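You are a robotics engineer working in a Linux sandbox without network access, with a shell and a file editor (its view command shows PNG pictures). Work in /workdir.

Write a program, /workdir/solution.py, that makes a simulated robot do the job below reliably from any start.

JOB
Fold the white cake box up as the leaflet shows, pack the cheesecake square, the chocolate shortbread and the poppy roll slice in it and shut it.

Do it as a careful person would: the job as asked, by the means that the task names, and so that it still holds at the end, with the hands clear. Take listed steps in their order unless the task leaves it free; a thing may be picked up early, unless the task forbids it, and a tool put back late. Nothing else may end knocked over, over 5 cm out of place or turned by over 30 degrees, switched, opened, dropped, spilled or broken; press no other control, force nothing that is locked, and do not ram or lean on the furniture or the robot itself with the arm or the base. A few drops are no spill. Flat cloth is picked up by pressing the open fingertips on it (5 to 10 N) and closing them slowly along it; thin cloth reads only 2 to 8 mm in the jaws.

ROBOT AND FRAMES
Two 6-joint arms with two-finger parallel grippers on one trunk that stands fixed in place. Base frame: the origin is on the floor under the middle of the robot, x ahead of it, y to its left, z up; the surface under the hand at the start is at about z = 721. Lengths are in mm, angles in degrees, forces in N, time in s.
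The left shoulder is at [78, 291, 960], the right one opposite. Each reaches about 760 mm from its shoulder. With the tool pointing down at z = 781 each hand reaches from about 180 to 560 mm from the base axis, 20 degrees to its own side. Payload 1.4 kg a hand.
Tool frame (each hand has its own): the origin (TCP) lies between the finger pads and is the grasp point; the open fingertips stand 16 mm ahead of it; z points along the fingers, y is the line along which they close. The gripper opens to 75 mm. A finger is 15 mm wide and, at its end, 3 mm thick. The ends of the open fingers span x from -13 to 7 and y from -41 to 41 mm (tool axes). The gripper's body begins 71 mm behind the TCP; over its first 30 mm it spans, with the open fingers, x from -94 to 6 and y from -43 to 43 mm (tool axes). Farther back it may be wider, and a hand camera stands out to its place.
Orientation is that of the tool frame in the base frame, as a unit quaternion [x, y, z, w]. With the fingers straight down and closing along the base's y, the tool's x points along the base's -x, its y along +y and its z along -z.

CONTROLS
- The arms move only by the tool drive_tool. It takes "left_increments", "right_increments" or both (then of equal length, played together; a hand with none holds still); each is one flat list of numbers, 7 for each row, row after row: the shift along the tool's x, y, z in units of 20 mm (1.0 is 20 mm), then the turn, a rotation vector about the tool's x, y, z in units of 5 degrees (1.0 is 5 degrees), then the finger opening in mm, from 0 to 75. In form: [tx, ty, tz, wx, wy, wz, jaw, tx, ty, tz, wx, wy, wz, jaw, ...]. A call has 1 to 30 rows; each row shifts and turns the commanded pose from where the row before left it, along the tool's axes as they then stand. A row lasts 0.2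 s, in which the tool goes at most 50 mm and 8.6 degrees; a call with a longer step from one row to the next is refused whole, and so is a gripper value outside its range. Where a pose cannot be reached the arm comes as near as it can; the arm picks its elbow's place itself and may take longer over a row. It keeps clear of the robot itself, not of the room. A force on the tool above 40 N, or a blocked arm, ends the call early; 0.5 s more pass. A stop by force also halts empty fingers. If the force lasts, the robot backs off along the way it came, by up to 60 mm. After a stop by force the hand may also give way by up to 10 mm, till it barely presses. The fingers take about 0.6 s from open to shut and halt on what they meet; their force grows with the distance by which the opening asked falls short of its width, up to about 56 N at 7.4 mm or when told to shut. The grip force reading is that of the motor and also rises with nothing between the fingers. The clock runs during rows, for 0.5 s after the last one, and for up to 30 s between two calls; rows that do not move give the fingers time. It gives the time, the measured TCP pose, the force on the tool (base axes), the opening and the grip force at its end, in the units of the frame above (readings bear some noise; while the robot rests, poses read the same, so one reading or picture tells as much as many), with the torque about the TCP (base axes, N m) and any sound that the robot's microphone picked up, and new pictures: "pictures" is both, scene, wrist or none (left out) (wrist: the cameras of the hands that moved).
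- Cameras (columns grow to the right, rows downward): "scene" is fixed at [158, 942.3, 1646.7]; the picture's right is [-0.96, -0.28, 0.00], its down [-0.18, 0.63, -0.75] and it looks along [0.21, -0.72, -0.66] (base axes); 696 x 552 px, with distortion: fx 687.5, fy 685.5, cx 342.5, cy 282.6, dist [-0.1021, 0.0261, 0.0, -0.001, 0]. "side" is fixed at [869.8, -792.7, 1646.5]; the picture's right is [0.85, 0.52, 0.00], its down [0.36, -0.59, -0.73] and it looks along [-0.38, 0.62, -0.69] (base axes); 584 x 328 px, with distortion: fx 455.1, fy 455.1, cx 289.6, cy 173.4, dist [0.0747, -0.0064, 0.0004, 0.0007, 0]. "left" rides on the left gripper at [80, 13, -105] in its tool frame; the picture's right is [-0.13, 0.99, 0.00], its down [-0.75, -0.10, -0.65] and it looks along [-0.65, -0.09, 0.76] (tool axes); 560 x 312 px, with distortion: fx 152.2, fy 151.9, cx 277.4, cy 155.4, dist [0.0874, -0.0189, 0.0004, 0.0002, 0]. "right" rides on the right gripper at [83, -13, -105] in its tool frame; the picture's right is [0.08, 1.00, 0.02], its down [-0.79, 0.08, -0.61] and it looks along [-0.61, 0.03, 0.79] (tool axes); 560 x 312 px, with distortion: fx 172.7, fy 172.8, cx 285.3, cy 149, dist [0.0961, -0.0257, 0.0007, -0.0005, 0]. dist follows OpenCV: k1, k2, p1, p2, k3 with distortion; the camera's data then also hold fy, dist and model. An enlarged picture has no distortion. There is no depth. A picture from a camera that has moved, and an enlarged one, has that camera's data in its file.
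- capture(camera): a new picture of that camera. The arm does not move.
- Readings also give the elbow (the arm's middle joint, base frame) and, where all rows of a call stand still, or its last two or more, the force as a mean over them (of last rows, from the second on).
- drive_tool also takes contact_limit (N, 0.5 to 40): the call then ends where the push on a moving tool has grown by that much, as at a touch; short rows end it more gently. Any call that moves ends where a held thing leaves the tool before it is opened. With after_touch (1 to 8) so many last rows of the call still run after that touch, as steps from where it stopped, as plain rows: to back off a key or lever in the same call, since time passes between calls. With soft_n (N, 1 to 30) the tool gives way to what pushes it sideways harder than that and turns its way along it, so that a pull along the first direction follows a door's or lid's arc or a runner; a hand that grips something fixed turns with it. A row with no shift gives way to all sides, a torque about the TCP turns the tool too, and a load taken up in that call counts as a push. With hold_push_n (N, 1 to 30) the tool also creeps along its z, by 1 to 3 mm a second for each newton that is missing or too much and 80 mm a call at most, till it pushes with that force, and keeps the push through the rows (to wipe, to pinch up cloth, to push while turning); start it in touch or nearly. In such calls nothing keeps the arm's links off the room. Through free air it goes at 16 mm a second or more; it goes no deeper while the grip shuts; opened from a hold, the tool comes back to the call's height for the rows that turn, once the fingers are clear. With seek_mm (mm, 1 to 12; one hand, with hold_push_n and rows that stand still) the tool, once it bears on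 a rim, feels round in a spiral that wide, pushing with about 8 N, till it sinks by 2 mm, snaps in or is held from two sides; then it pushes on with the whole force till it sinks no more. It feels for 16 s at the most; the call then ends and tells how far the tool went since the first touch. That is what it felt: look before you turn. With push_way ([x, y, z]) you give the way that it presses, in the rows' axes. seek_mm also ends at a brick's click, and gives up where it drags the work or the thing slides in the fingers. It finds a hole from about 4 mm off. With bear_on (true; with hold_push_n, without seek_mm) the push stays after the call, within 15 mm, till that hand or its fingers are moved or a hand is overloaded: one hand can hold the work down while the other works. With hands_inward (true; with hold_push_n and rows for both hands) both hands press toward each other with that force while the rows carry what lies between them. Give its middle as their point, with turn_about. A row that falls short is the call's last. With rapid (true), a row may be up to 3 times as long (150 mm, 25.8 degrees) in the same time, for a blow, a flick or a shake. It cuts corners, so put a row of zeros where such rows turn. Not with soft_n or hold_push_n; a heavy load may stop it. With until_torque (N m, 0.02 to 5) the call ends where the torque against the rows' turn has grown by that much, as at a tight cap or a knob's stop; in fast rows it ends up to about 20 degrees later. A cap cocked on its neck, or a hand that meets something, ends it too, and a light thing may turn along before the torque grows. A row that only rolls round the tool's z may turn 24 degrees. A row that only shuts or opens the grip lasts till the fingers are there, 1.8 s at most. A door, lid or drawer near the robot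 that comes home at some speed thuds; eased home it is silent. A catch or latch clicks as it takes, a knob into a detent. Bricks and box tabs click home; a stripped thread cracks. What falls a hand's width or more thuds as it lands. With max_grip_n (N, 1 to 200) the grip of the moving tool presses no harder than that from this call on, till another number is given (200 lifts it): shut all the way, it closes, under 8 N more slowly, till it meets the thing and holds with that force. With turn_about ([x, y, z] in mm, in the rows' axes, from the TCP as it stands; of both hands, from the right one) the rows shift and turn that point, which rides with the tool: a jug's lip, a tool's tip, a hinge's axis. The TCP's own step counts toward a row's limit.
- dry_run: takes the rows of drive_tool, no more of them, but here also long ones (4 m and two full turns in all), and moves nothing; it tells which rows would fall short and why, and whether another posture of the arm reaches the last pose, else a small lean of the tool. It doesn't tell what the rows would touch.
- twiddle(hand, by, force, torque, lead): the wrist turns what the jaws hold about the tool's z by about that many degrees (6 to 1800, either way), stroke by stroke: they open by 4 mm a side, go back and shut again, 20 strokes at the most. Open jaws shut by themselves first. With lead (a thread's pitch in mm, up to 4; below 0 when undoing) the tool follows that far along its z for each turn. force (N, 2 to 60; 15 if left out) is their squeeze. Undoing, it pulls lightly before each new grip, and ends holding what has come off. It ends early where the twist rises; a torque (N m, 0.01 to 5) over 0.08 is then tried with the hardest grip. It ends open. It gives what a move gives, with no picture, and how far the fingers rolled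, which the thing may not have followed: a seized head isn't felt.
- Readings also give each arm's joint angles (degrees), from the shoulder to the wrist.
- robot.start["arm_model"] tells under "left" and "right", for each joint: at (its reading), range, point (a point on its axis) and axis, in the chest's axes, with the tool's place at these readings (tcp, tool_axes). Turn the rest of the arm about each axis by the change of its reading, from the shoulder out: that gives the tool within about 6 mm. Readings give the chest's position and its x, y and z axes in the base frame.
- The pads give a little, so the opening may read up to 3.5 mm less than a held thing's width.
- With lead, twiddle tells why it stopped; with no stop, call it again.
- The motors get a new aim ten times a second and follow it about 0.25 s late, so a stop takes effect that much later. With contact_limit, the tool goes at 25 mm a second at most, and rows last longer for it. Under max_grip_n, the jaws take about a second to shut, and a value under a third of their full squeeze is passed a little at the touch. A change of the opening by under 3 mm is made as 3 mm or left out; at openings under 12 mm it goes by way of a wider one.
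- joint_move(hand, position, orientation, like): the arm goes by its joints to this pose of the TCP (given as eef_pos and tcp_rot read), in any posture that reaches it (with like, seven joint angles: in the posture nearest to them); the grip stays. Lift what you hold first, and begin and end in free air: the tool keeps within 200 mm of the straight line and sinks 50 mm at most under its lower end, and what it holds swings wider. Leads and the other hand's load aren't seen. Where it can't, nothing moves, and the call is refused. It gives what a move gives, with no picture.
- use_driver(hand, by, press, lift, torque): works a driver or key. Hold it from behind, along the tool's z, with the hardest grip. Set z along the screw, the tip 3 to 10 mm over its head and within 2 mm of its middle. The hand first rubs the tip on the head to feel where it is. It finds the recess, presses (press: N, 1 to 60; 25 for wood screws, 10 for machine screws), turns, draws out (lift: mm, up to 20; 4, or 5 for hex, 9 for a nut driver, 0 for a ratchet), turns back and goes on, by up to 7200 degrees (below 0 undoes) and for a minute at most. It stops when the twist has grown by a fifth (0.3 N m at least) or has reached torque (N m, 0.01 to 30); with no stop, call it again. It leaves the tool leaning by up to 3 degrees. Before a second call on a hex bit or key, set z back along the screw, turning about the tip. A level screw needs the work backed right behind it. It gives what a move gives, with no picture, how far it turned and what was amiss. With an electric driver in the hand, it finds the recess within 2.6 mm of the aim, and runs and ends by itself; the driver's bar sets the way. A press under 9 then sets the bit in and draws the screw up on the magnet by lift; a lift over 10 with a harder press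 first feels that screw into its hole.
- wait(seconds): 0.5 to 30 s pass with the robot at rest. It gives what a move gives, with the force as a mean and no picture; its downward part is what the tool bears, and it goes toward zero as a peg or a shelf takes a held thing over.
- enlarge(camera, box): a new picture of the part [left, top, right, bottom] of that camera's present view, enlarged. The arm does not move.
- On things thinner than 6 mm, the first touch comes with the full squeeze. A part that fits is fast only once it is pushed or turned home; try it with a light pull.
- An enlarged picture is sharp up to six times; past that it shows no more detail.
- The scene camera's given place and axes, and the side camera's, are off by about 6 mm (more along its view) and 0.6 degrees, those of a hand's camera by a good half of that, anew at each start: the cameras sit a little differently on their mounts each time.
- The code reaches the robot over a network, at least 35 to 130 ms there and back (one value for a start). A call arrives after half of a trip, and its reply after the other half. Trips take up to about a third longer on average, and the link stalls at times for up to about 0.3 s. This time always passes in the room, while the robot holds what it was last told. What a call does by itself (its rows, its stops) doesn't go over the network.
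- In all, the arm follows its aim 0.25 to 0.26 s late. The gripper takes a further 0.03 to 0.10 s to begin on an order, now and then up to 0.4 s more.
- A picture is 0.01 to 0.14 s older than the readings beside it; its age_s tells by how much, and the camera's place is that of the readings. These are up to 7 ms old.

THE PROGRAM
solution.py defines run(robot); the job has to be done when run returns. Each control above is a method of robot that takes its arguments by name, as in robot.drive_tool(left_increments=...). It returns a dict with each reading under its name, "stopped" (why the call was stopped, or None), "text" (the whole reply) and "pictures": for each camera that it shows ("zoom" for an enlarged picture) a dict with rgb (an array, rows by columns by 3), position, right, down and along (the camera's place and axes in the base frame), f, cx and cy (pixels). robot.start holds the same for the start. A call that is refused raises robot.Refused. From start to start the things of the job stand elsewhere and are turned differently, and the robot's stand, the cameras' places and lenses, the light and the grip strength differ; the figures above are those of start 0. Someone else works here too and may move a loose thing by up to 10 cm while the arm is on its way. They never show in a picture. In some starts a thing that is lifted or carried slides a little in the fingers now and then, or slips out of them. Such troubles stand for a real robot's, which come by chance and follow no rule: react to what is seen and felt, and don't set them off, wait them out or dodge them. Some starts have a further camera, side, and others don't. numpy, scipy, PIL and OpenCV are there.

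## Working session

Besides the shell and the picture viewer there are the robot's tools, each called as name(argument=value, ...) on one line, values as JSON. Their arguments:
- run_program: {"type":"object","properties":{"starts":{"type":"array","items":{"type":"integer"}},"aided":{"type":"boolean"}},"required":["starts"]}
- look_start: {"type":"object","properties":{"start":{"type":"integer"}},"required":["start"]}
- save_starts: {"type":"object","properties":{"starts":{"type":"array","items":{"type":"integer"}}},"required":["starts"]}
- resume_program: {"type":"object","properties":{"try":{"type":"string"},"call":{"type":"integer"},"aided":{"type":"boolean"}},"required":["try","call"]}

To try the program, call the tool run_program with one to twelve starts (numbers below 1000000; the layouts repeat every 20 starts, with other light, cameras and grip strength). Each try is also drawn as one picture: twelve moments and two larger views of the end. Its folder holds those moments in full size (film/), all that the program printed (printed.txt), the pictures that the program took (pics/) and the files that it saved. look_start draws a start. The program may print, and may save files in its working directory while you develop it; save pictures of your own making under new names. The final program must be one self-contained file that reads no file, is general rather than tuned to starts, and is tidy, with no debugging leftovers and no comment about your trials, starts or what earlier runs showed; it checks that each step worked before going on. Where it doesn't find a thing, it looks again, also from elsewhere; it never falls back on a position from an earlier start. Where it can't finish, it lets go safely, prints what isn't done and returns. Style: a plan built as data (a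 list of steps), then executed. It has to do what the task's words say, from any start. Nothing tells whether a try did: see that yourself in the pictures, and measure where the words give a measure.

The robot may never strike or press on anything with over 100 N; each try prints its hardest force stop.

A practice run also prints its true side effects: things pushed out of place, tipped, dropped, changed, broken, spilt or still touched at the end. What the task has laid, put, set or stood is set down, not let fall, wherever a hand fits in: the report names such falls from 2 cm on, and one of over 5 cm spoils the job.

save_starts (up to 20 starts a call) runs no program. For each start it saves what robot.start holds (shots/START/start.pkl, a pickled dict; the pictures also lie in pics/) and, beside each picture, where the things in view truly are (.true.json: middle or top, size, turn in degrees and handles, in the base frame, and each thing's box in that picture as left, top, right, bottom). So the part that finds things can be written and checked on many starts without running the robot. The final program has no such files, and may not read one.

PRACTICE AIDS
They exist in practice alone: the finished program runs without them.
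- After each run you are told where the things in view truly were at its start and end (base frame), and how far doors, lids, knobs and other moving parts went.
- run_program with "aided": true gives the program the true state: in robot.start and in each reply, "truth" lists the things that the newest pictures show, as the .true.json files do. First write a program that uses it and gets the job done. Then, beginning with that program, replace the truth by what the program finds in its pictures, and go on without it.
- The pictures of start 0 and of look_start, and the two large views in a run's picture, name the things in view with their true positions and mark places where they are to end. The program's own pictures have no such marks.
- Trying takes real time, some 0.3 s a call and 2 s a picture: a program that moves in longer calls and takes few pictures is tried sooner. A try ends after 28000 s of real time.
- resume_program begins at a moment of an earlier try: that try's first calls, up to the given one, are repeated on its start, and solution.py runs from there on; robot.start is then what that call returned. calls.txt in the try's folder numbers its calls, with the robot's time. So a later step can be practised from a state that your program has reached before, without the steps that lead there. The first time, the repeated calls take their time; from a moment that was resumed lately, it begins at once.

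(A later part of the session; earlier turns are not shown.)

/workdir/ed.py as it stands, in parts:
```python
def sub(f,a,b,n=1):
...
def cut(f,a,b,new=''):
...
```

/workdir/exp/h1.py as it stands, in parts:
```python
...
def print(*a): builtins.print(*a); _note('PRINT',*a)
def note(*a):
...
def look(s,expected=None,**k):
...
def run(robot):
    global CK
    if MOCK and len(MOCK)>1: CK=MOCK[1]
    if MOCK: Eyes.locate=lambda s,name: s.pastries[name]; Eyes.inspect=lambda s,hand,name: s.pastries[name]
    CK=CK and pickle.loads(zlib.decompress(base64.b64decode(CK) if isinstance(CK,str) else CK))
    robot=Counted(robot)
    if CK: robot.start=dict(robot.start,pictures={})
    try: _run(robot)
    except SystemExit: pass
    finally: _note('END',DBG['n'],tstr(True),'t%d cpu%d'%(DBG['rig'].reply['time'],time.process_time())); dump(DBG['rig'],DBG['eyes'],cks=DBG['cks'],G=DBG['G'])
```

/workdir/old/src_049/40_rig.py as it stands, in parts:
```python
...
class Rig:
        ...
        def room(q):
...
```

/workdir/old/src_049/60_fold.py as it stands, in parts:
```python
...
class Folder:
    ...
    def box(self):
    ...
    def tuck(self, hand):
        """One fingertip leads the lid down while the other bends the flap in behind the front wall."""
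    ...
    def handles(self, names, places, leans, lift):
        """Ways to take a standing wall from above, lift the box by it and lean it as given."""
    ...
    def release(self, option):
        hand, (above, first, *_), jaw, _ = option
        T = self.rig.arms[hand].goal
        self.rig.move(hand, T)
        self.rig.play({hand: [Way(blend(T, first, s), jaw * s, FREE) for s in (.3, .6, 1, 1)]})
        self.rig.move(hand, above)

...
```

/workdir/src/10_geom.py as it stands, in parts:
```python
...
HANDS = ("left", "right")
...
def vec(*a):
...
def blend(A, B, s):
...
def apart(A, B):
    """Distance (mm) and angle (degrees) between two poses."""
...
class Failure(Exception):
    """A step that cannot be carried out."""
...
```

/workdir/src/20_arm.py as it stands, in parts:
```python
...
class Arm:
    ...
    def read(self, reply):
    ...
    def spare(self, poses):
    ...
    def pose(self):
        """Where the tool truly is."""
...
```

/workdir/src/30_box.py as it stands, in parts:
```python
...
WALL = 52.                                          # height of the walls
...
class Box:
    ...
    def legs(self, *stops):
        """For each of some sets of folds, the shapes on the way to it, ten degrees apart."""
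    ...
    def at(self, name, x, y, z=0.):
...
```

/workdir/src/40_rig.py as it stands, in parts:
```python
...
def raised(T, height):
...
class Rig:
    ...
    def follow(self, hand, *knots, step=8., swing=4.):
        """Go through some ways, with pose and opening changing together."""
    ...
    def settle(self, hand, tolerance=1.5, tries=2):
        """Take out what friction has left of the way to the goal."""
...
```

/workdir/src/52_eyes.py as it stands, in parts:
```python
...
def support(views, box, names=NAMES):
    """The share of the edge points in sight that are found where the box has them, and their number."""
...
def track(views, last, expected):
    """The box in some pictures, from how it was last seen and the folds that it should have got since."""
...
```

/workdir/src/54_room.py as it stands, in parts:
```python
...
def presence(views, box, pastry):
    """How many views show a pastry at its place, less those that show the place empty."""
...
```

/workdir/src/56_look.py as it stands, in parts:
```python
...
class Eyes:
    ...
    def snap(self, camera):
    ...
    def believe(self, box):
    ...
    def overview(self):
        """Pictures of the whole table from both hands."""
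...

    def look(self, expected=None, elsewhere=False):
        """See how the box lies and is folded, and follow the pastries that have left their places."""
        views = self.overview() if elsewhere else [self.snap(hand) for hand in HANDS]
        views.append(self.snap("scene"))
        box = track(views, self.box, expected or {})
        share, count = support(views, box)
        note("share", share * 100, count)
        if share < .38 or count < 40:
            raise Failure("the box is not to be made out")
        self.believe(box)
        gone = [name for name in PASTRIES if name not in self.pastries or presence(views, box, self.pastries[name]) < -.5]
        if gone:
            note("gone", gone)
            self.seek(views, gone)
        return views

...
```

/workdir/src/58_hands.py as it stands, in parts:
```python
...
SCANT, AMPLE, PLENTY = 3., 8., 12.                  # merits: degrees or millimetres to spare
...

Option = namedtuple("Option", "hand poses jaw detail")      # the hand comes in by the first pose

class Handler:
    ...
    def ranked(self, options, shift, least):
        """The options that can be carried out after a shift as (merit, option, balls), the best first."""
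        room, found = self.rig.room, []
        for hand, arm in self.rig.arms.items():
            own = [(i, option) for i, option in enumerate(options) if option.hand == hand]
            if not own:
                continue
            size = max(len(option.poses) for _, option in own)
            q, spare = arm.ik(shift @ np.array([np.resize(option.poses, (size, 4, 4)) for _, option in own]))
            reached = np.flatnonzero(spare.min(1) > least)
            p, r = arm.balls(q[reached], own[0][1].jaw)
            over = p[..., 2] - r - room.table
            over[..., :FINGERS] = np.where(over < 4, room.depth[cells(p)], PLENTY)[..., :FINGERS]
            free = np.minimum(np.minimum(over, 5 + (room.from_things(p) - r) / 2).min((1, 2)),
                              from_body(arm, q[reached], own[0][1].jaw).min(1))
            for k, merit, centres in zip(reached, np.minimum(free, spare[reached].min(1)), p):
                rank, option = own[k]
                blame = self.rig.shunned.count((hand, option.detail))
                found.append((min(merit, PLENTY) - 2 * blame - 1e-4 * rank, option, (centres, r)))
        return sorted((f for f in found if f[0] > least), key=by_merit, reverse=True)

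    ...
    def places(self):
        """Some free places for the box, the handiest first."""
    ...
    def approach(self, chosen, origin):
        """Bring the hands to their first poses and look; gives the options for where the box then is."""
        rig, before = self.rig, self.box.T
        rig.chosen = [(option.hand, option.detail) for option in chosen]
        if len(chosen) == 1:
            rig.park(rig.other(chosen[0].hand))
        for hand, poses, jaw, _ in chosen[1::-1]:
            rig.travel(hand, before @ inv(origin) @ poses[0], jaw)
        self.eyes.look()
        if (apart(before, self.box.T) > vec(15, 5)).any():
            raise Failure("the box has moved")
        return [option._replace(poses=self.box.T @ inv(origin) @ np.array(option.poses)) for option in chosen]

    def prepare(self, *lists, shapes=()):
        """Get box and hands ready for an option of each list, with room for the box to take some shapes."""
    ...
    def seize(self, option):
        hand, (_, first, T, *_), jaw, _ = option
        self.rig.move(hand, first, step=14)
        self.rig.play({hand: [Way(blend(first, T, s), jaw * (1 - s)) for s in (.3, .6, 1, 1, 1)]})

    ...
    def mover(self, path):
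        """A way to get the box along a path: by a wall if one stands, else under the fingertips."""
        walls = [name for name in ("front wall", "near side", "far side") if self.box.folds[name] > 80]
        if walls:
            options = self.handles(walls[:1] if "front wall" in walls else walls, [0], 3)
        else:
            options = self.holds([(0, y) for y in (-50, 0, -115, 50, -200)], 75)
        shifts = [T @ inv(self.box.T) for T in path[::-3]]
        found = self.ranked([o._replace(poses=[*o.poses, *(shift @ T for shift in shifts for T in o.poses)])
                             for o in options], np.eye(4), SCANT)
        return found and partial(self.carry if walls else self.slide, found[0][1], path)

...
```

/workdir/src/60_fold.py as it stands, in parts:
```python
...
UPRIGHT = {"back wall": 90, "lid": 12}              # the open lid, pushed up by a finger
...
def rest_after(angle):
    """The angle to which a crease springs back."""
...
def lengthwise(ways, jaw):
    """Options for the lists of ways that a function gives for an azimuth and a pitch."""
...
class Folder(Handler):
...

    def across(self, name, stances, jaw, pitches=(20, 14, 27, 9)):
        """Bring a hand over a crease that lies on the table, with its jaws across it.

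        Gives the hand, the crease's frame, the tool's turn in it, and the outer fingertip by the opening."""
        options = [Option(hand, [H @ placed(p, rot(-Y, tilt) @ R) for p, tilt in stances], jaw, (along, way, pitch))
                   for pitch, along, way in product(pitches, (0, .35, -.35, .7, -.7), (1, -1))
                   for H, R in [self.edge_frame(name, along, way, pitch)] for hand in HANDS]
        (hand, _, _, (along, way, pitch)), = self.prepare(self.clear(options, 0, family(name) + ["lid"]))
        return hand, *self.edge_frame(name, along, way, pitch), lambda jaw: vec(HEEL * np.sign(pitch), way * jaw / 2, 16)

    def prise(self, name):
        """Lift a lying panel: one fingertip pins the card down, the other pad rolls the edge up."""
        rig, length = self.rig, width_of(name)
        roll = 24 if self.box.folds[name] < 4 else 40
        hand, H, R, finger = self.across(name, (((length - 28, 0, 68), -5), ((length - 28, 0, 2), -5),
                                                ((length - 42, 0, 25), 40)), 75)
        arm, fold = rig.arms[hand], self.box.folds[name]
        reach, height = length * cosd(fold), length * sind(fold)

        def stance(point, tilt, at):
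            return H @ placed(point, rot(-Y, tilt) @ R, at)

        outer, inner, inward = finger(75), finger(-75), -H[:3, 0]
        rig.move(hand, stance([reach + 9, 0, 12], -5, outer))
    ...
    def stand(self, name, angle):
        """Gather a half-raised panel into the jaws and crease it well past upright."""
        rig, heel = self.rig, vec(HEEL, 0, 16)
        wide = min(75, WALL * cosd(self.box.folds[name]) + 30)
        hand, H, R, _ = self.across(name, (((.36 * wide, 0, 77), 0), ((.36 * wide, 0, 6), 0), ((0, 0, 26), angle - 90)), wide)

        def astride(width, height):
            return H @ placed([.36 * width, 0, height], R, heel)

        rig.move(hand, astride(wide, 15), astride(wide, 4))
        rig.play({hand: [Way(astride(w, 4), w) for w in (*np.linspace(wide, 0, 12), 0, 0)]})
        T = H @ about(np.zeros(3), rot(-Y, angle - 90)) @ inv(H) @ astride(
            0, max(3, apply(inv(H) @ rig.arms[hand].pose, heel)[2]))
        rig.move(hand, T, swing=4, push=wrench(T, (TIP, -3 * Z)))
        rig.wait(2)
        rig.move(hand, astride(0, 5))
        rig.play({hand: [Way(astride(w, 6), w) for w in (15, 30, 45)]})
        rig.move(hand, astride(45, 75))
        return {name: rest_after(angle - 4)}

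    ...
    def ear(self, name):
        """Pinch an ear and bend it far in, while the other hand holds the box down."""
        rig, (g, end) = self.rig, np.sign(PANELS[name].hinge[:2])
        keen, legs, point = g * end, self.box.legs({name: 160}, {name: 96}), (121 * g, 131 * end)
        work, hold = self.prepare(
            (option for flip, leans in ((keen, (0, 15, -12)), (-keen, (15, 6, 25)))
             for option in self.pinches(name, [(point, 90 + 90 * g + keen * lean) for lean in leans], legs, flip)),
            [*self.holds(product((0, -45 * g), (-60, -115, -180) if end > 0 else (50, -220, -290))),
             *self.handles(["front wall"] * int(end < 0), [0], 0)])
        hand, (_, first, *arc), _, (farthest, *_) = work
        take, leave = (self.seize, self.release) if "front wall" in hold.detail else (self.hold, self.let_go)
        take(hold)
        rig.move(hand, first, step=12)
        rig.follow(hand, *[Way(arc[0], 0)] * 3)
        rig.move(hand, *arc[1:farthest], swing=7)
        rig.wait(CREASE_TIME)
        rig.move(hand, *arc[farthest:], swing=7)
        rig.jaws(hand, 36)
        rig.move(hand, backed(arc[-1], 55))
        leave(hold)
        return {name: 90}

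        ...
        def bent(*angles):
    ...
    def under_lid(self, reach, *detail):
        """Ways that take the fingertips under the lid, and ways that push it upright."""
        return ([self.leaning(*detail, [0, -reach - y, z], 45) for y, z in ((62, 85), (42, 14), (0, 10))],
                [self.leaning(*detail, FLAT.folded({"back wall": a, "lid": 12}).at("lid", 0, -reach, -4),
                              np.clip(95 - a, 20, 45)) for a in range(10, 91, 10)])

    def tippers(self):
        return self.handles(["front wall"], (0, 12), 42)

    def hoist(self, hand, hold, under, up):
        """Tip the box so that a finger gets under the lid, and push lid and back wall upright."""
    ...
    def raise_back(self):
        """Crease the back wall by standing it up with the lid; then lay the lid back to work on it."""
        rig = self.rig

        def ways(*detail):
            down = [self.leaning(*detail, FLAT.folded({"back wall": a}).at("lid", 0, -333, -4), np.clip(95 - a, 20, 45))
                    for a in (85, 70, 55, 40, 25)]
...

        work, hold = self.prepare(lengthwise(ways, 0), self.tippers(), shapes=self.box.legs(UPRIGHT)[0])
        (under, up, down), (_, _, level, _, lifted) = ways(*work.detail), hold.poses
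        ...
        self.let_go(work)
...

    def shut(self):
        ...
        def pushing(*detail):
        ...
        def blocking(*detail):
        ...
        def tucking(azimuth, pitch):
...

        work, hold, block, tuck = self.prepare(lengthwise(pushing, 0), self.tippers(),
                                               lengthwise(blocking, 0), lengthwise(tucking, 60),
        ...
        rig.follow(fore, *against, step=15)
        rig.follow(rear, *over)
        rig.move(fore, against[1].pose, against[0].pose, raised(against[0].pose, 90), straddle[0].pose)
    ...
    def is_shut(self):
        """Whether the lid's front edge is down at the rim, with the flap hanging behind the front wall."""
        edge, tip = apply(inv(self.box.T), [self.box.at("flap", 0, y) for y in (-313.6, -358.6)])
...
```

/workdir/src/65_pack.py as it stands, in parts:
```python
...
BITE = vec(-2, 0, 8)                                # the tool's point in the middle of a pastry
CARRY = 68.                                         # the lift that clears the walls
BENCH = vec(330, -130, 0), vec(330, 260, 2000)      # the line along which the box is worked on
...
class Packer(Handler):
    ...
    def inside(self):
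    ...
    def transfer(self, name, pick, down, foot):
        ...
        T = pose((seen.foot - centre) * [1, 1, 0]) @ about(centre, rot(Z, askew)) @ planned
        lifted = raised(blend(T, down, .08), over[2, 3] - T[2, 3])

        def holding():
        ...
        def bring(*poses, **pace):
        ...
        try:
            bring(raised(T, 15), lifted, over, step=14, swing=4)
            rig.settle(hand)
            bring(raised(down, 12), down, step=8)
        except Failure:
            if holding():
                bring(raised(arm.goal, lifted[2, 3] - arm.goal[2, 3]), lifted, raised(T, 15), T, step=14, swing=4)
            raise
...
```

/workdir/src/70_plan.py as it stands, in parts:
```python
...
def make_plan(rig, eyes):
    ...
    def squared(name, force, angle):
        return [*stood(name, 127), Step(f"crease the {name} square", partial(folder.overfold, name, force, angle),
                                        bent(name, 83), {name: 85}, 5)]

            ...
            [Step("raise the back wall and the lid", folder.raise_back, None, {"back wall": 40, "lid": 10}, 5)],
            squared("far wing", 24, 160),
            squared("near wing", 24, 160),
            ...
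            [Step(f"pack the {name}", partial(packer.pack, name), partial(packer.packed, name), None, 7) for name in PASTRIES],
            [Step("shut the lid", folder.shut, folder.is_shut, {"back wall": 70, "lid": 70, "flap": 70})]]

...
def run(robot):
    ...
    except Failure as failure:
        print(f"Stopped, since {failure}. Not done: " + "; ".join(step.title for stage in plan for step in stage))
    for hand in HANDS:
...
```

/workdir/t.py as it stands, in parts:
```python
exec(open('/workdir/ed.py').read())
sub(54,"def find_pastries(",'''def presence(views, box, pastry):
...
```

View /workdir/pics/m.png

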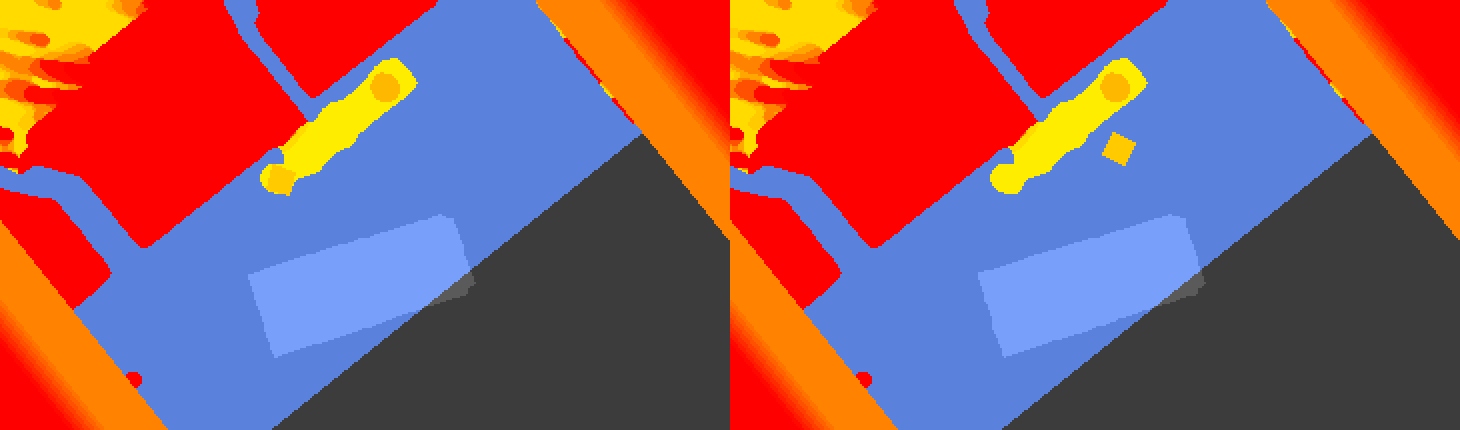

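```bash
cd /workdir && cp -r src old/src_058 && cat ed.py && python3 - <<'E'
exec(open('/workdir/ed.py').read())
sub(58,'''Option = namedtuple("Option", "hand poses jaw detail")      # the hand comes in by the first pose''',
'''# A way to do something; the hand comes in by the first pose. Its merit counts only up to a ceiling.
Option = namedtuple("Option", "hand poses jaw detail ceiling", defaults=[PLENTY])''')
sub(58,"min(merit, PLENTY) - 2 * blame","min(merit, option.ceiling) - 2 * blame")
sub(58,"for hand, poses, jaw, _ in chosen[1::-1]","for hand, poses, jaw, *_ in chosen[1::-1]")
sub(58,"hand, (_, first, T, *_), jaw, _ = option","hand, (_, first, T, *_), jaw, *_ = option")
sub(58,"hand, (above, first, *_), jaw, _ = option","hand, (above, first, *_), jaw, *_ = option")
sub(58,'''self.handles(walls[:1] if "front wall" in walls else walls, [0], 3)''','''self.handles(walls, [0], 3)''')
sub(60,'''jaw, (along, way, pitch))
''','''jaw, (along, way, pitch),
                          PLENTY if pitch in pitches else SCANT + 2.5)
''')
sub(60,"def across(self, name, stances, jaw, pitches=(20, 14, 27, 9)):","def across(self, name, stances, jaw, pitches, makeshifts=()):")
sub(60,"product(pitches, (0, .35","product((*pitches, *makeshifts), (0, .35")
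sub(60,"(hand, _, _, (along, way, pitch)), = self","(hand, _, _, (along, way, pitch), _), = self")
sub(60,"((length - 42, 0, 25), 40)), 75)","((length - 42, 0, 25), roll)), 75, (20, 15, 27), [10])")
sub(60,'''        hand, H, R, _ = self.across(name, (((.36 * wide, 0, 77), 0), ((.36 * wide, 0, 6), 0), ((0, 0, 26), angle - 90)), wide)
''','''        hand, H, R, _ = self.across(name, (((.36 * wide, 0, 77), 0), ((.36 * wide, 0, 6), 0), ((0, 0, 26), angle - 90)),
                                    wide, (20, 14, 27, 9))
''')
sub(60,"hand, (_, first, *arc), _, (farthest, *_) = work","hand, (_, first, *arc), _, (farthest, *_), _ = work")
sub(60,'''    def tippers(self):
        return self.handles(["front wall"], (0, 12), 42)''','''    def tippers(self, lean):
        return self.handles(["front wall"], (0, lean), 42)''')
sub(60,"self.tippers(), shapes","self.tippers(12), shapes")
sub(60,"((62, 85), (42, 14), (0, 10))","((62, 85), (42, 11), (0, 7))")
cut(60,"        work, hold, block, tuck = self.prepare(","        rig.follow(rear, *over)",
'''        lying = self.box.folds["back wall"] + self.box.folds["lid"] < 18
        work, *holds, block, tuck = self.prepare(lengthwise(pushing, 0), *[self.tippers(19)] * int(lying),
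                                                 lengthwise(blocking, 0), lengthwise(tucking, 60),
                                                 shapes=self.box.legs(UPRIGHT)[0])
        for hold in holds:
            self.hoist(work.hand, hold, *self.under_lid(293, *work.detail))
            self.release(hold)
            self.eyes.look()
        rear, (under, up, over, brace) = work.hand, pushing(*work.detail)
        fore, (against,), (straddle, inward) = block.hand, blocking(*block.detail), tucking(*tuck.detail)
        rig.follow(fore, *against, step=15)
        if not lying:
            rig.follow(rear, *under, *up, step=20)
''')
cut(60,'''        """Whether the lid's front edge is down''',None,'''        """Whether the lid's front edge is down at the rim, where the bent flap can only hang inside."""
        return self.box.at("flap", 0, -313.6)[2] < self.rig.room.table + WALL + 9 and self.box.folds["flap"] > 50
''') if False else None
E
sed -n '/lying = /,$p' src/60_fold.py; cat src/52_eyes.py
```

```text
def sub(f,a,b,n=1):
    f=P(f); s=open(f).read(); assert a in s,(f,a); assert n==0 or s.count(a)==1,(f,a,s.count(a)); open(f,'w').write(s.replace(a,b))
def cut(f,a,b,new=''):
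    f=P(f); s=open(f).read(); i=s.index(a); j=s.index(b,i) if b else len(s); open(f,'w').write(s[:i]+new+s[j:])
def P(f):
    import glob
    return glob.glob(f'/workdir/src/{f}_*.py')[0] if isinstance(f,int) else f
        lying = self.box.folds["back wall"] + self.box.folds["lid"] < 18
        work, *holds, block, tuck = self.prepare(lengthwise(pushing, 0), *[self.tippers(19)] * int(lying),
                                                 lengthwise(blocking, 0), lengthwise(tucking, 60),
                                                 shapes=self.box.legs(UPRIGHT)[0])
        for hold in holds:
            self.hoist(work.hand, hold, *self.under_lid(293, *work.detail))
            self.release(hold)
            self.eyes.look()
        rear, (under, up, over, brace) = work.hand, pushing(*work.detail)
        fore, (against,), (straddle, inward) = block.hand, blocking(*block.detail), tucking(*tuck.detail)
        rig.follow(fore, *against, step=15)
        if not lying:
            rig.follow(rear, *under, *up, step=20)
        rig.follow(rear, *over)
        rig.move(fore, against[1].pose, against[0].pose, raised(against[0].pose, 90), straddle[0].pose)
        self.eyes.believe(self.box.folded({"lid": 67}))
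        rig.follow(fore, *straddle)
        rig.follow(rear, *brace)
        for way in inward:
            rig.follow(fore, way, step=5)
        rig.wait(2 * CREASE_TIME)
        self.let_go(tuck)
        rig.move(rear, backed(brace[-1].pose, 70))
        return {"back wall": 89, "lid": 91, "flap": 88}

    def is_shut(self):
        """Whether the lid's front edge is down at the rim, with the flap hanging behind the front wall."""
        edge, tip = apply(inv(self.box.T), [self.box.at("flap", 0, y) for y in (-313.6, -358.6)])
        return edge[2] < WALL + 10 and 60 < tip[1] < 92


# ---------------------------------------------------------------- finding the box

def search(views, box, turns, reach):
    """The shift and turn of the box that best cover what is white and leave the table bare."""
    half = int(380 / CELL)
    cloud, centre = box.cloud(), box.T[:3, 3]
    layer = np.rint((cloud[:, 2] - centre[2]) / 17)
    maps = {}
    for k in np.unique(layer[layer < 5]):
        table, white, _ = sum(view.kinds(GROUND + (centre[2] + 17 * k) * Z) * 1. for view in views)
        maps[k] = np.float32((white / 2 - table) / np.maximum(1, table + white))
    found = []
    for angle in turns:
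        spots, score = np.rint((cloud - centre) @ rot(Z, angle).T / CELL).astype(int)[:, :2] + half, 0
        for k, evidence in maps.items():
            shape = np.zeros((2 * half + 1,) * 2, np.float32)
            shape[tuple(spots[layer == k].T)] = 1
            shape = cv2.morphologyEx(shape, cv2.MORPH_CLOSE, np.ones((5, 5)))
            if k == 0:
                shape = 2 * shape - cv2.erode(shape, disc(6)) - cv2.dilate(shape, disc(5))
            score = score + cv2.filter2D(evidence, -1, shape, borderType=cv2.BORDER_CONSTANT)
        score = np.where(around(centre) < reach, score, -np.inf)
        found.append((score.max(), angle, GROUND.reshape(-1, 3)[score.argmax()]))
    _, angle, spot = max(found, key=lambda f: f[0])
    return box.moved(pose(spot + centre[2] * Z, rot(Z, angle) @ box.T[:3, :3]))


def looseness(view, box, surveying):
    """By how many millimetres and degrees a camera may be off; a hand is trusted most near the box."""
    if surveying:
        return np.repeat([.6, .1] if view.arm else [15, 1.5], 3)
    distance = np.linalg.norm(box.cloud() - view.T[:3, 3], axis=1).min() if view.arm else 0
    return np.repeat([.7, .12], 3) * np.clip((distance / 170) ** 2, 1, 5)


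def fit(views, box, doubts, reaches, arms=(), panels=NAMES):
    """Fit the box's place and the doubtful folds to its edges; with arms, their errors too.

    Gives the box and how sure it is: the standard errors of x, y, z, turn and those folds."""
    names, n = list(doubts), len(Arm.PRIOR)
    own = 5 + len(names)
    first = own + n * len(arms)
    spread = np.r_[30, 30, 10 if arms else .01, 8, list(doubts.values()), .5, np.tile(Arm.SPREAD, len(arms)),
                   np.ravel([looseness(view, box, bool(arms)) for view in views])]
    x = np.zeros(len(spread))
    x[own:first] = np.ravel([arm.errors - Arm.PRIOR for arm in arms])
    sways = [view.sway() if view.arm in arms else None for view in views]

    def adopt():
        for i, arm in enumerate(arms):
            arm.errors = Arm.PRIOR + x[own + n * i:][:n]
        for view, jitter in zip(views, x[first:].reshape(-1, 6)):
            T = view.place(view.arm.errors) if view.arm else view.given
            view.T = twist(jitter, T[:3, 3]) @ T
        return Box(pose(box.T[:3, 3] + x[:3], rot(Z, x[3]) @ box.T[:3, :3]), {
            **box.folds, **{name: box.folds[name] + dx for name, dx in zip(names, x[4:])}})

    def turning(point, axis):
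        return np.radians(np.r_[np.cross(point, axis), axis])

    for reach in reaches:
        shape, rows, misses = adopt(), [], []
        hinges = [turning(shape.at(name, *PANELS[name].hinge), shape.frame(name)[:3, :3] @ PANELS[name].axis)
                  for name in names]
        moves = np.array([*np.eye(6)[:3], turning(shape.T[:3, 3], Z), *hinges]).T
        for k, view in enumerate(views):
            found = view.match(shape, reach, panels)
            panel, points, normals, rim, offsets, _ = (column[found.found] for column in found)
            pull = view.leverage(points, normals)
            pull = np.c_[pull, np.cross(points, pull)]
            J = np.zeros((len(pull), len(x)))
            J[:, :own - 1], J[:, own - 1] = pull @ moves, rim
            for i, name in enumerate(names):
                J[:, 4 + i] *= np.isin(panel, [NAMES.index(member) for member in family(name)])
            if view.arm in arms:
                J[:, own + n * arms.index(view.arm):][:, :n] = -pull @ sways[k]
            J[:, first + 6 * k:][:, :6] = -pull @ np.array(
                [*np.eye(6)[:3], *(turning(view.T[:3, 3], axis) for axis in np.eye(3))]).T
            rows.append(J)
            misses.append(offsets - x[own - 1] * rim)
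        J, miss, step, scale = np.vstack(rows), np.hstack(misses), np.zeros(len(x)), max(.8, reach / 3.5)
        for _ in range(4):
            weight = (scale + (miss - J @ step) ** 2 / scale) ** -2
            H = J.T @ (J * weight[:, None]) + np.diag(spread ** -2)
            step = np.linalg.solve(H, J.T @ (weight * miss) - x / spread ** 2)
        x += step
    return adopt(), np.sqrt(np.diag(np.linalg.inv(H)))[:own - 1]


def support(views, box, names=NAMES):
    """The share of the edge points in sight that are found where the box has them, and their number."""
    good = np.hstack([m.found & (np.abs(m.offsets) < 1.3) for m in (view.match(box, 2, names) for view in views)])
    return good.sum() / max(1, len(good)), good.sum()


def credit(views, box, names=NAMES, reach=2):
    """Edge points found near where the box has them, less half of those that are missed."""
    return sum((1.5 * m.found * np.exp(-(1.5 * m.offsets / reach) ** 2) - .5).sum()
               for m in (view.match(box, reach, names) for view in views))


def track(views, last, expected):
    """The box in some pictures, from how it was last seen and the folds that it should have got since."""
    steady = [name for name in NAMES if not any(name in family(other) for other in expected)]
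    doubts = {name: 8. if name in expected else .7 for name in NAMES[1:]}

    def scanned(box):
        for name, likeliest in expected.items():
            low, high = np.clip(np.sort([last.folds[name], likeliest]) + [-25, 25], -12, 116)
            box = max((box.folded({name: angle}) for angle in np.arange(low, high + 1, 4)), key=lambda shape: (
                credit(views, shape, family(name), 3) - abs(shape.folds[name] - likeliest) ** .5))
        return box

    def fits(box):
        box = fit(views, box, {}, (14, 9, 6, 4, 3), panels=steady)[0]
        seeds = [scanned(box)] + [fit(views, shape, dict.fromkeys(expected, 8.), (14, 9, 6))[0]
                                  for shape in (box, last.moved(box.T)) if expected]
        for seed in seeds:
            shape = fit(views, seed, doubts, (4, 3, 2, 2))[0]
            yield credit(views, shape), support(views, shape)[0], shape

    best = max(fits(last.folded(expected)), key=by_merit)
    if best[1] < .7:
        best = max(best, *fits(search(views, last.folded(expected), range(-40, 41, 4), 170)), key=by_merit)
    return fit(views, best[2], {}, (4, 2))[0]


def find_blank(views, arms, table):
    """The flat blank, whichever way round it fits better, while the arms' errors are unknown."""
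    def fitted(guess):
        for arm in arms:
            arm.errors = Arm.PRIOR
        return fit(views, guess, {}, (24, 18, 12, 8, 5, 3, 2), arms)[0]

    first = search(views, Box(pose([350, 0, table + CARD / 2])), range(-90, 90, 4), 600)
    second = search(views, first, range(168, 193, 4), 300)
    return fitted(max(first, second, key=lambda guess: support(views, fitted(guess))[1]))
```

```bash
cd /workdir && python3 - <<'E'
exec(open('/workdir/ed.py').read())
cut(60,'''        """Whether the lid's front edge is down''',None,'''        """Whether the lid's front edge is down at the rim, where the bent flap can only hang inside."""
        return self.box.at("flap", 0, -313.6)[2] < self.box.T[2, 3] + WALL + 9 and self.box.folds["flap"] > 50
''')
cut(56,"    def look(self, expected","        gone = [name",'''    def watch_box(self, expected=None, elsewhere=False):
        """See how the box lies and is folded; gives the views."""
        views = self.overview() if elsewhere else [self.snap(hand) for hand in HANDS]
        views.append(self.snap("scene"))
        box = track(views, self.box, expected or {})
        share, count = support(views, box)
        note("share", share * 100, count)
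        if share < .38 or count < 40:
            raise Failure("the box is not to be made out")
        self.believe(box)
        return views

    def look(self, expected=None, elsewhere=False):
        """Watch the box, and follow the pastries that have left their places."""
        views = self.watch_box(expected, elsewhere)
''')
sub(56,"presence(views, box, self.pastries[name]) < -.5","presence(views, self.box, self.pastries[name]) < -.5")
sub(65,"CARRY = 68. ","CARRY = 88. ")
sub(65,'''        lifted = raised(blend(T, down, .08), over[2, 3] - T[2, 3])
''','''        lifted = max((raised(blend(T, down, s), CARRY) for s in np.arange(0, .4, .06)), key=lambda U: min(arm.spare([U]), 5))
        way_up, place = [raised(T, 15), raised(T, 42), lifted], self.box.T
''')
sub(65,'''            bring(raised(T, 15), lifted, over, step=14, swing=4)
            rig.settle(hand)
''','''            bring(*way_up, over, step=14, swing=4)
            rig.settle(hand)
            eyes.watch_box()
            if (apart(place, self.box.T) > vec(9, 4)).any():
                raise Failure("the box has moved")
''')
sub(65,"lifted, raised(T, 15), T, step=14","*way_up[::-1], T, step=14")
sub(70,'''bent(name, 83), {name: 85}, 5)]''','''bent(name, rest_after(angle) - 5), {name: 85}, 5)]''')
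sub(70,'''wing", 24, 160''','''wing", 22, 160''',0)
sub(70,'''{"back wall": 70, "lid": 70, "flap": 70})''','''{"back wall": 25, "lid": 25, "flap": 70}, 6)''')
sub(70,'''        print(f"Stopped, since {failure}. Not done: " + "; ".join(step.title for stage in plan for step in stage))''',
'''        left = [step.title for stage in plan for step in stage if not (eyes.box and step.done and step.done())]
        print(f"Stopped, since {failure}. Not done: " + "; ".join(left))''')
E
grep -n "def spare" -A6 src/20_arm.py; cat mall.py | cut -c1-240; cat mk; sed -i 's/if MOCK: Eyes.locate=/if MOCK: Eyes.watch_box=lambda s: []; Eyes.locate=/' exp/h1.py; ./mk 'calls=1300'; time python3 mall.py | cut -c1-250
```

```text
129:    def spare(self, poses):
130-        return self.ik(poses)[1].min()
131-
132-    def jacobian(self, q, at=np.zeros(3)):
133-        T, points, axes = self.links(q)
134-        return T, np.r_[np.cross(axes, apply(T, at) - points).T, axes.T]
135-
import subprocess,sys,re,os
from concurrent.futures import ThreadPoolExecutor
def one(n):
    os.makedirs(f'/tmp/m{n}',exist_ok=True)
    r=subprocess.run(['python3','/workdir/mock.py',n],cwd=f'/tmp/m{n}',capture_output=True,text=True,env=dict(os.environ,OMP_NUM_THREADS='1',OPENBLAS_NUM_THREADS='1'))
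    o=n+': '; st=''
    for l in open(f'/tmp/m{n}/log.txt'):
        w=l.split()
        if l[0]=='#': st=w[1][:3]+''.join(x[0].upper() for x in w[3:5])
        elif w[0]=='better': b=w[1]
        elif w[0]=='move': o+=f"{st}:{w[1]}>{b} "
        elif w[0]=='merit' and float(w[1])<8: o+=f'{st}={w[1]} '
        elif w[0]=='pack': o+=f'p{w[1][0]}{w[2][1:]}{w[4]} '
        elif w[0]=='aside': o+=' '.join(w)+' '
        elif w[0]=='PRINT' and w[1]=='Trouble': o+=st+'!'+l.split(':')[1].strip()[:25]+' '
    return o+r.stdout.strip().split('\n')[-1]+r.stderr[-300:]
for s in ThreadPoolExecutor(2).map(one,sys.argv[1:] or sorted(os.listdir('/workdir/ck'),key=int)): print(s[:600],flush=True)
#!/usr/bin/env python3
"""mk 'CFG dict' [run call]"""
import sys,glob,pickle,base64
s=''.join(open(f).read() for f in sorted(glob.glob('/workdir/src/*.py'))+['/workdir/exp/dbg.py','/workdir/exp/h1.py'])
ck=None
if len(sys.argv)>2: ck=base64.b64encode(pickle.load(open(glob.glob(f'/workdir/runs/{sys.argv[2]}*/d.pkl')[0],'rb'))['cks'][int(sys.argv[3])]).decode()
import os
if os.environ.get("X"): s+=open(f"/workdir/exp/{os.environ[chr(88)]}.py").read()
s+=f"CFG=dict({sys.argv[1] if len(sys.argv)>1 else ''})\nCK={ck!r}\n"; compile(s,'solution.py','exec'); open('/workdir/solution.py','w').write(s)
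0: turFB:7.6>12.0 turNB:5.8>12.0 raiBW:3.0>12.0 priNW:3.0>12.0 pl44,36 pl28,24 pr24,24 calls 360 sim 768 cpu 14
1: priNS:4.0>12.0 turFB:7.8>11.1 pl36,36 pr28,16 pr24,24 calls 343 sim 723 cpu 12
2: priNS:3.0>12.0 turNB:3.0>11.1 raiBW:3.0>12.0 priNW:3.6>12.0 priFO:5.5>12.0 pl24,24 pl36,8 pl4,4 calls 363 sim 736 cpu 30
3: raiBW:3.0>12.0 priFW:5.0>12.0 priNW:3.0>12.0 pl28,28 pr0,0 pr28,28 calls 351 sim 746 cpu 13
4: turFF:6.3>12.0 turFB:6.8>11.8 priNW:3.0>12.0 pl42,36 pr24,24 pr24,24 calls 351 sim 737 cpu 14
5: priNS:3.6>12.0 turFF:3.0>12.0 rolFW:3.0>12.0 turFB:3.0>11.4 priNW:3.0>11.2 priNW:3.0>11.7 priFO:5.5>12.0 pl40,36 pl32,0 pr50,40 calls 385 sim 816 cpu 18
6: priNS:3.0>12.0 pl20,20 pl24,20 pr24,24 calls 336 sim 712 cpu 10
7: priFW:3.4>12.0 priNW:3.0>12.0 pr16,16 pl24,24 pl32,32 calls 343 sim 730 cpu 11
8: priFS:7.8>12.0 priNS:3.0>12.0 turFB:3.0>11.8 raiBW:3.0>12.0 priFO:3.0>12.0 pl44,36 pr12,12 pr48,40 calls 367 sim 780 cpu 15
9: priFS:4.6>11.8 priNS:3.0>12.0 turFF:3.5>12.0 turNF:3.0>9.0 turNB:3.0>9.7 raiBW:3.0>8.7 priNW:3.0>12.0 pacCS:3.2>12.3 pr42,36 pacCS:3.0>11.3 pr36,0 pl46,40 calls 397 sim 823 cpu 30
10: raiBW:3.0>11.3 priNW:3.0>12.0 priNW:5.5>11.4 pl46,36 pl36,36 pr24,24 calls 349 sim 725 cpu 13
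11: priNS:3.0>12.0 raiBW!there is no room for it aside chocolate shortbread left [460. 440. 721.7] raiBW:3.0>7.8 raiBW=7.8 priFW:4.2>12.0 pl32,32 pl24,12 pr24,24 calls 366 sim 752 cpu 21
13: turFB:3.3>12.0 raiBW:7.7>12.0 priFW:3.0>11.4 priNW:4.7>12.0 priNW:3.0>11.9 priFO:5.3>11.3 priFO:4.8>11.0 pr16,16 pr28,0 pl36,36 calls 381 sim 784 cpu 17
14: priNS:3.0>12.0 turNB:3.0>12.0 raiBW:3.0>10.4 priFW:4.9>12.0 priNW:3.0>12.0 priNW:5.8>12.0 pacCS:3.0>14.8 pr12,12 pr8,4 pl24,24 calls 381 sim 797 cpu 18
15: priNW:7.4>12.0 priFO:7.7>12.0 pr24,24 pl16,16 pl36,36 calls 344 sim 724 cpu 11
16: priNS:3.0>12.0 raiBW:3.0>11.5 pl20,20 pl24,8 pl32,32 calls 343 sim 731 cpu 11
17: turFB:3.0>11.1 raiBW:3.0>12.0 priNW:3.0>12.0 priFO:5.5>11.5 pacCS:3.7>11.1 pl42,36 pl32,16 pr32,32 calls 365 sim 759 cpu 16
18: priNS:3.0>11.4 turFF:6.0>11.0 turNB:6.2>12.0 raiBW:3.0>12.0 priFW:7.2>12.0 priNW:3.0>12.0 pl36,36 pl20,12 pr24,24 calls 372 sim 759 cpu 15
19: priFS:5.5>12.0 priNS:3.0>11.2 turFB:4.1>11.0 pl24,24 pr36,20 pr28,28 calls 347 sim 734 cpu 12
real	2m37.650s
user	4m48.641s
sys	0m14.210s
```

```bash
cd /workdir
./mk 'calls=1300'
```

```text
(no output)
```

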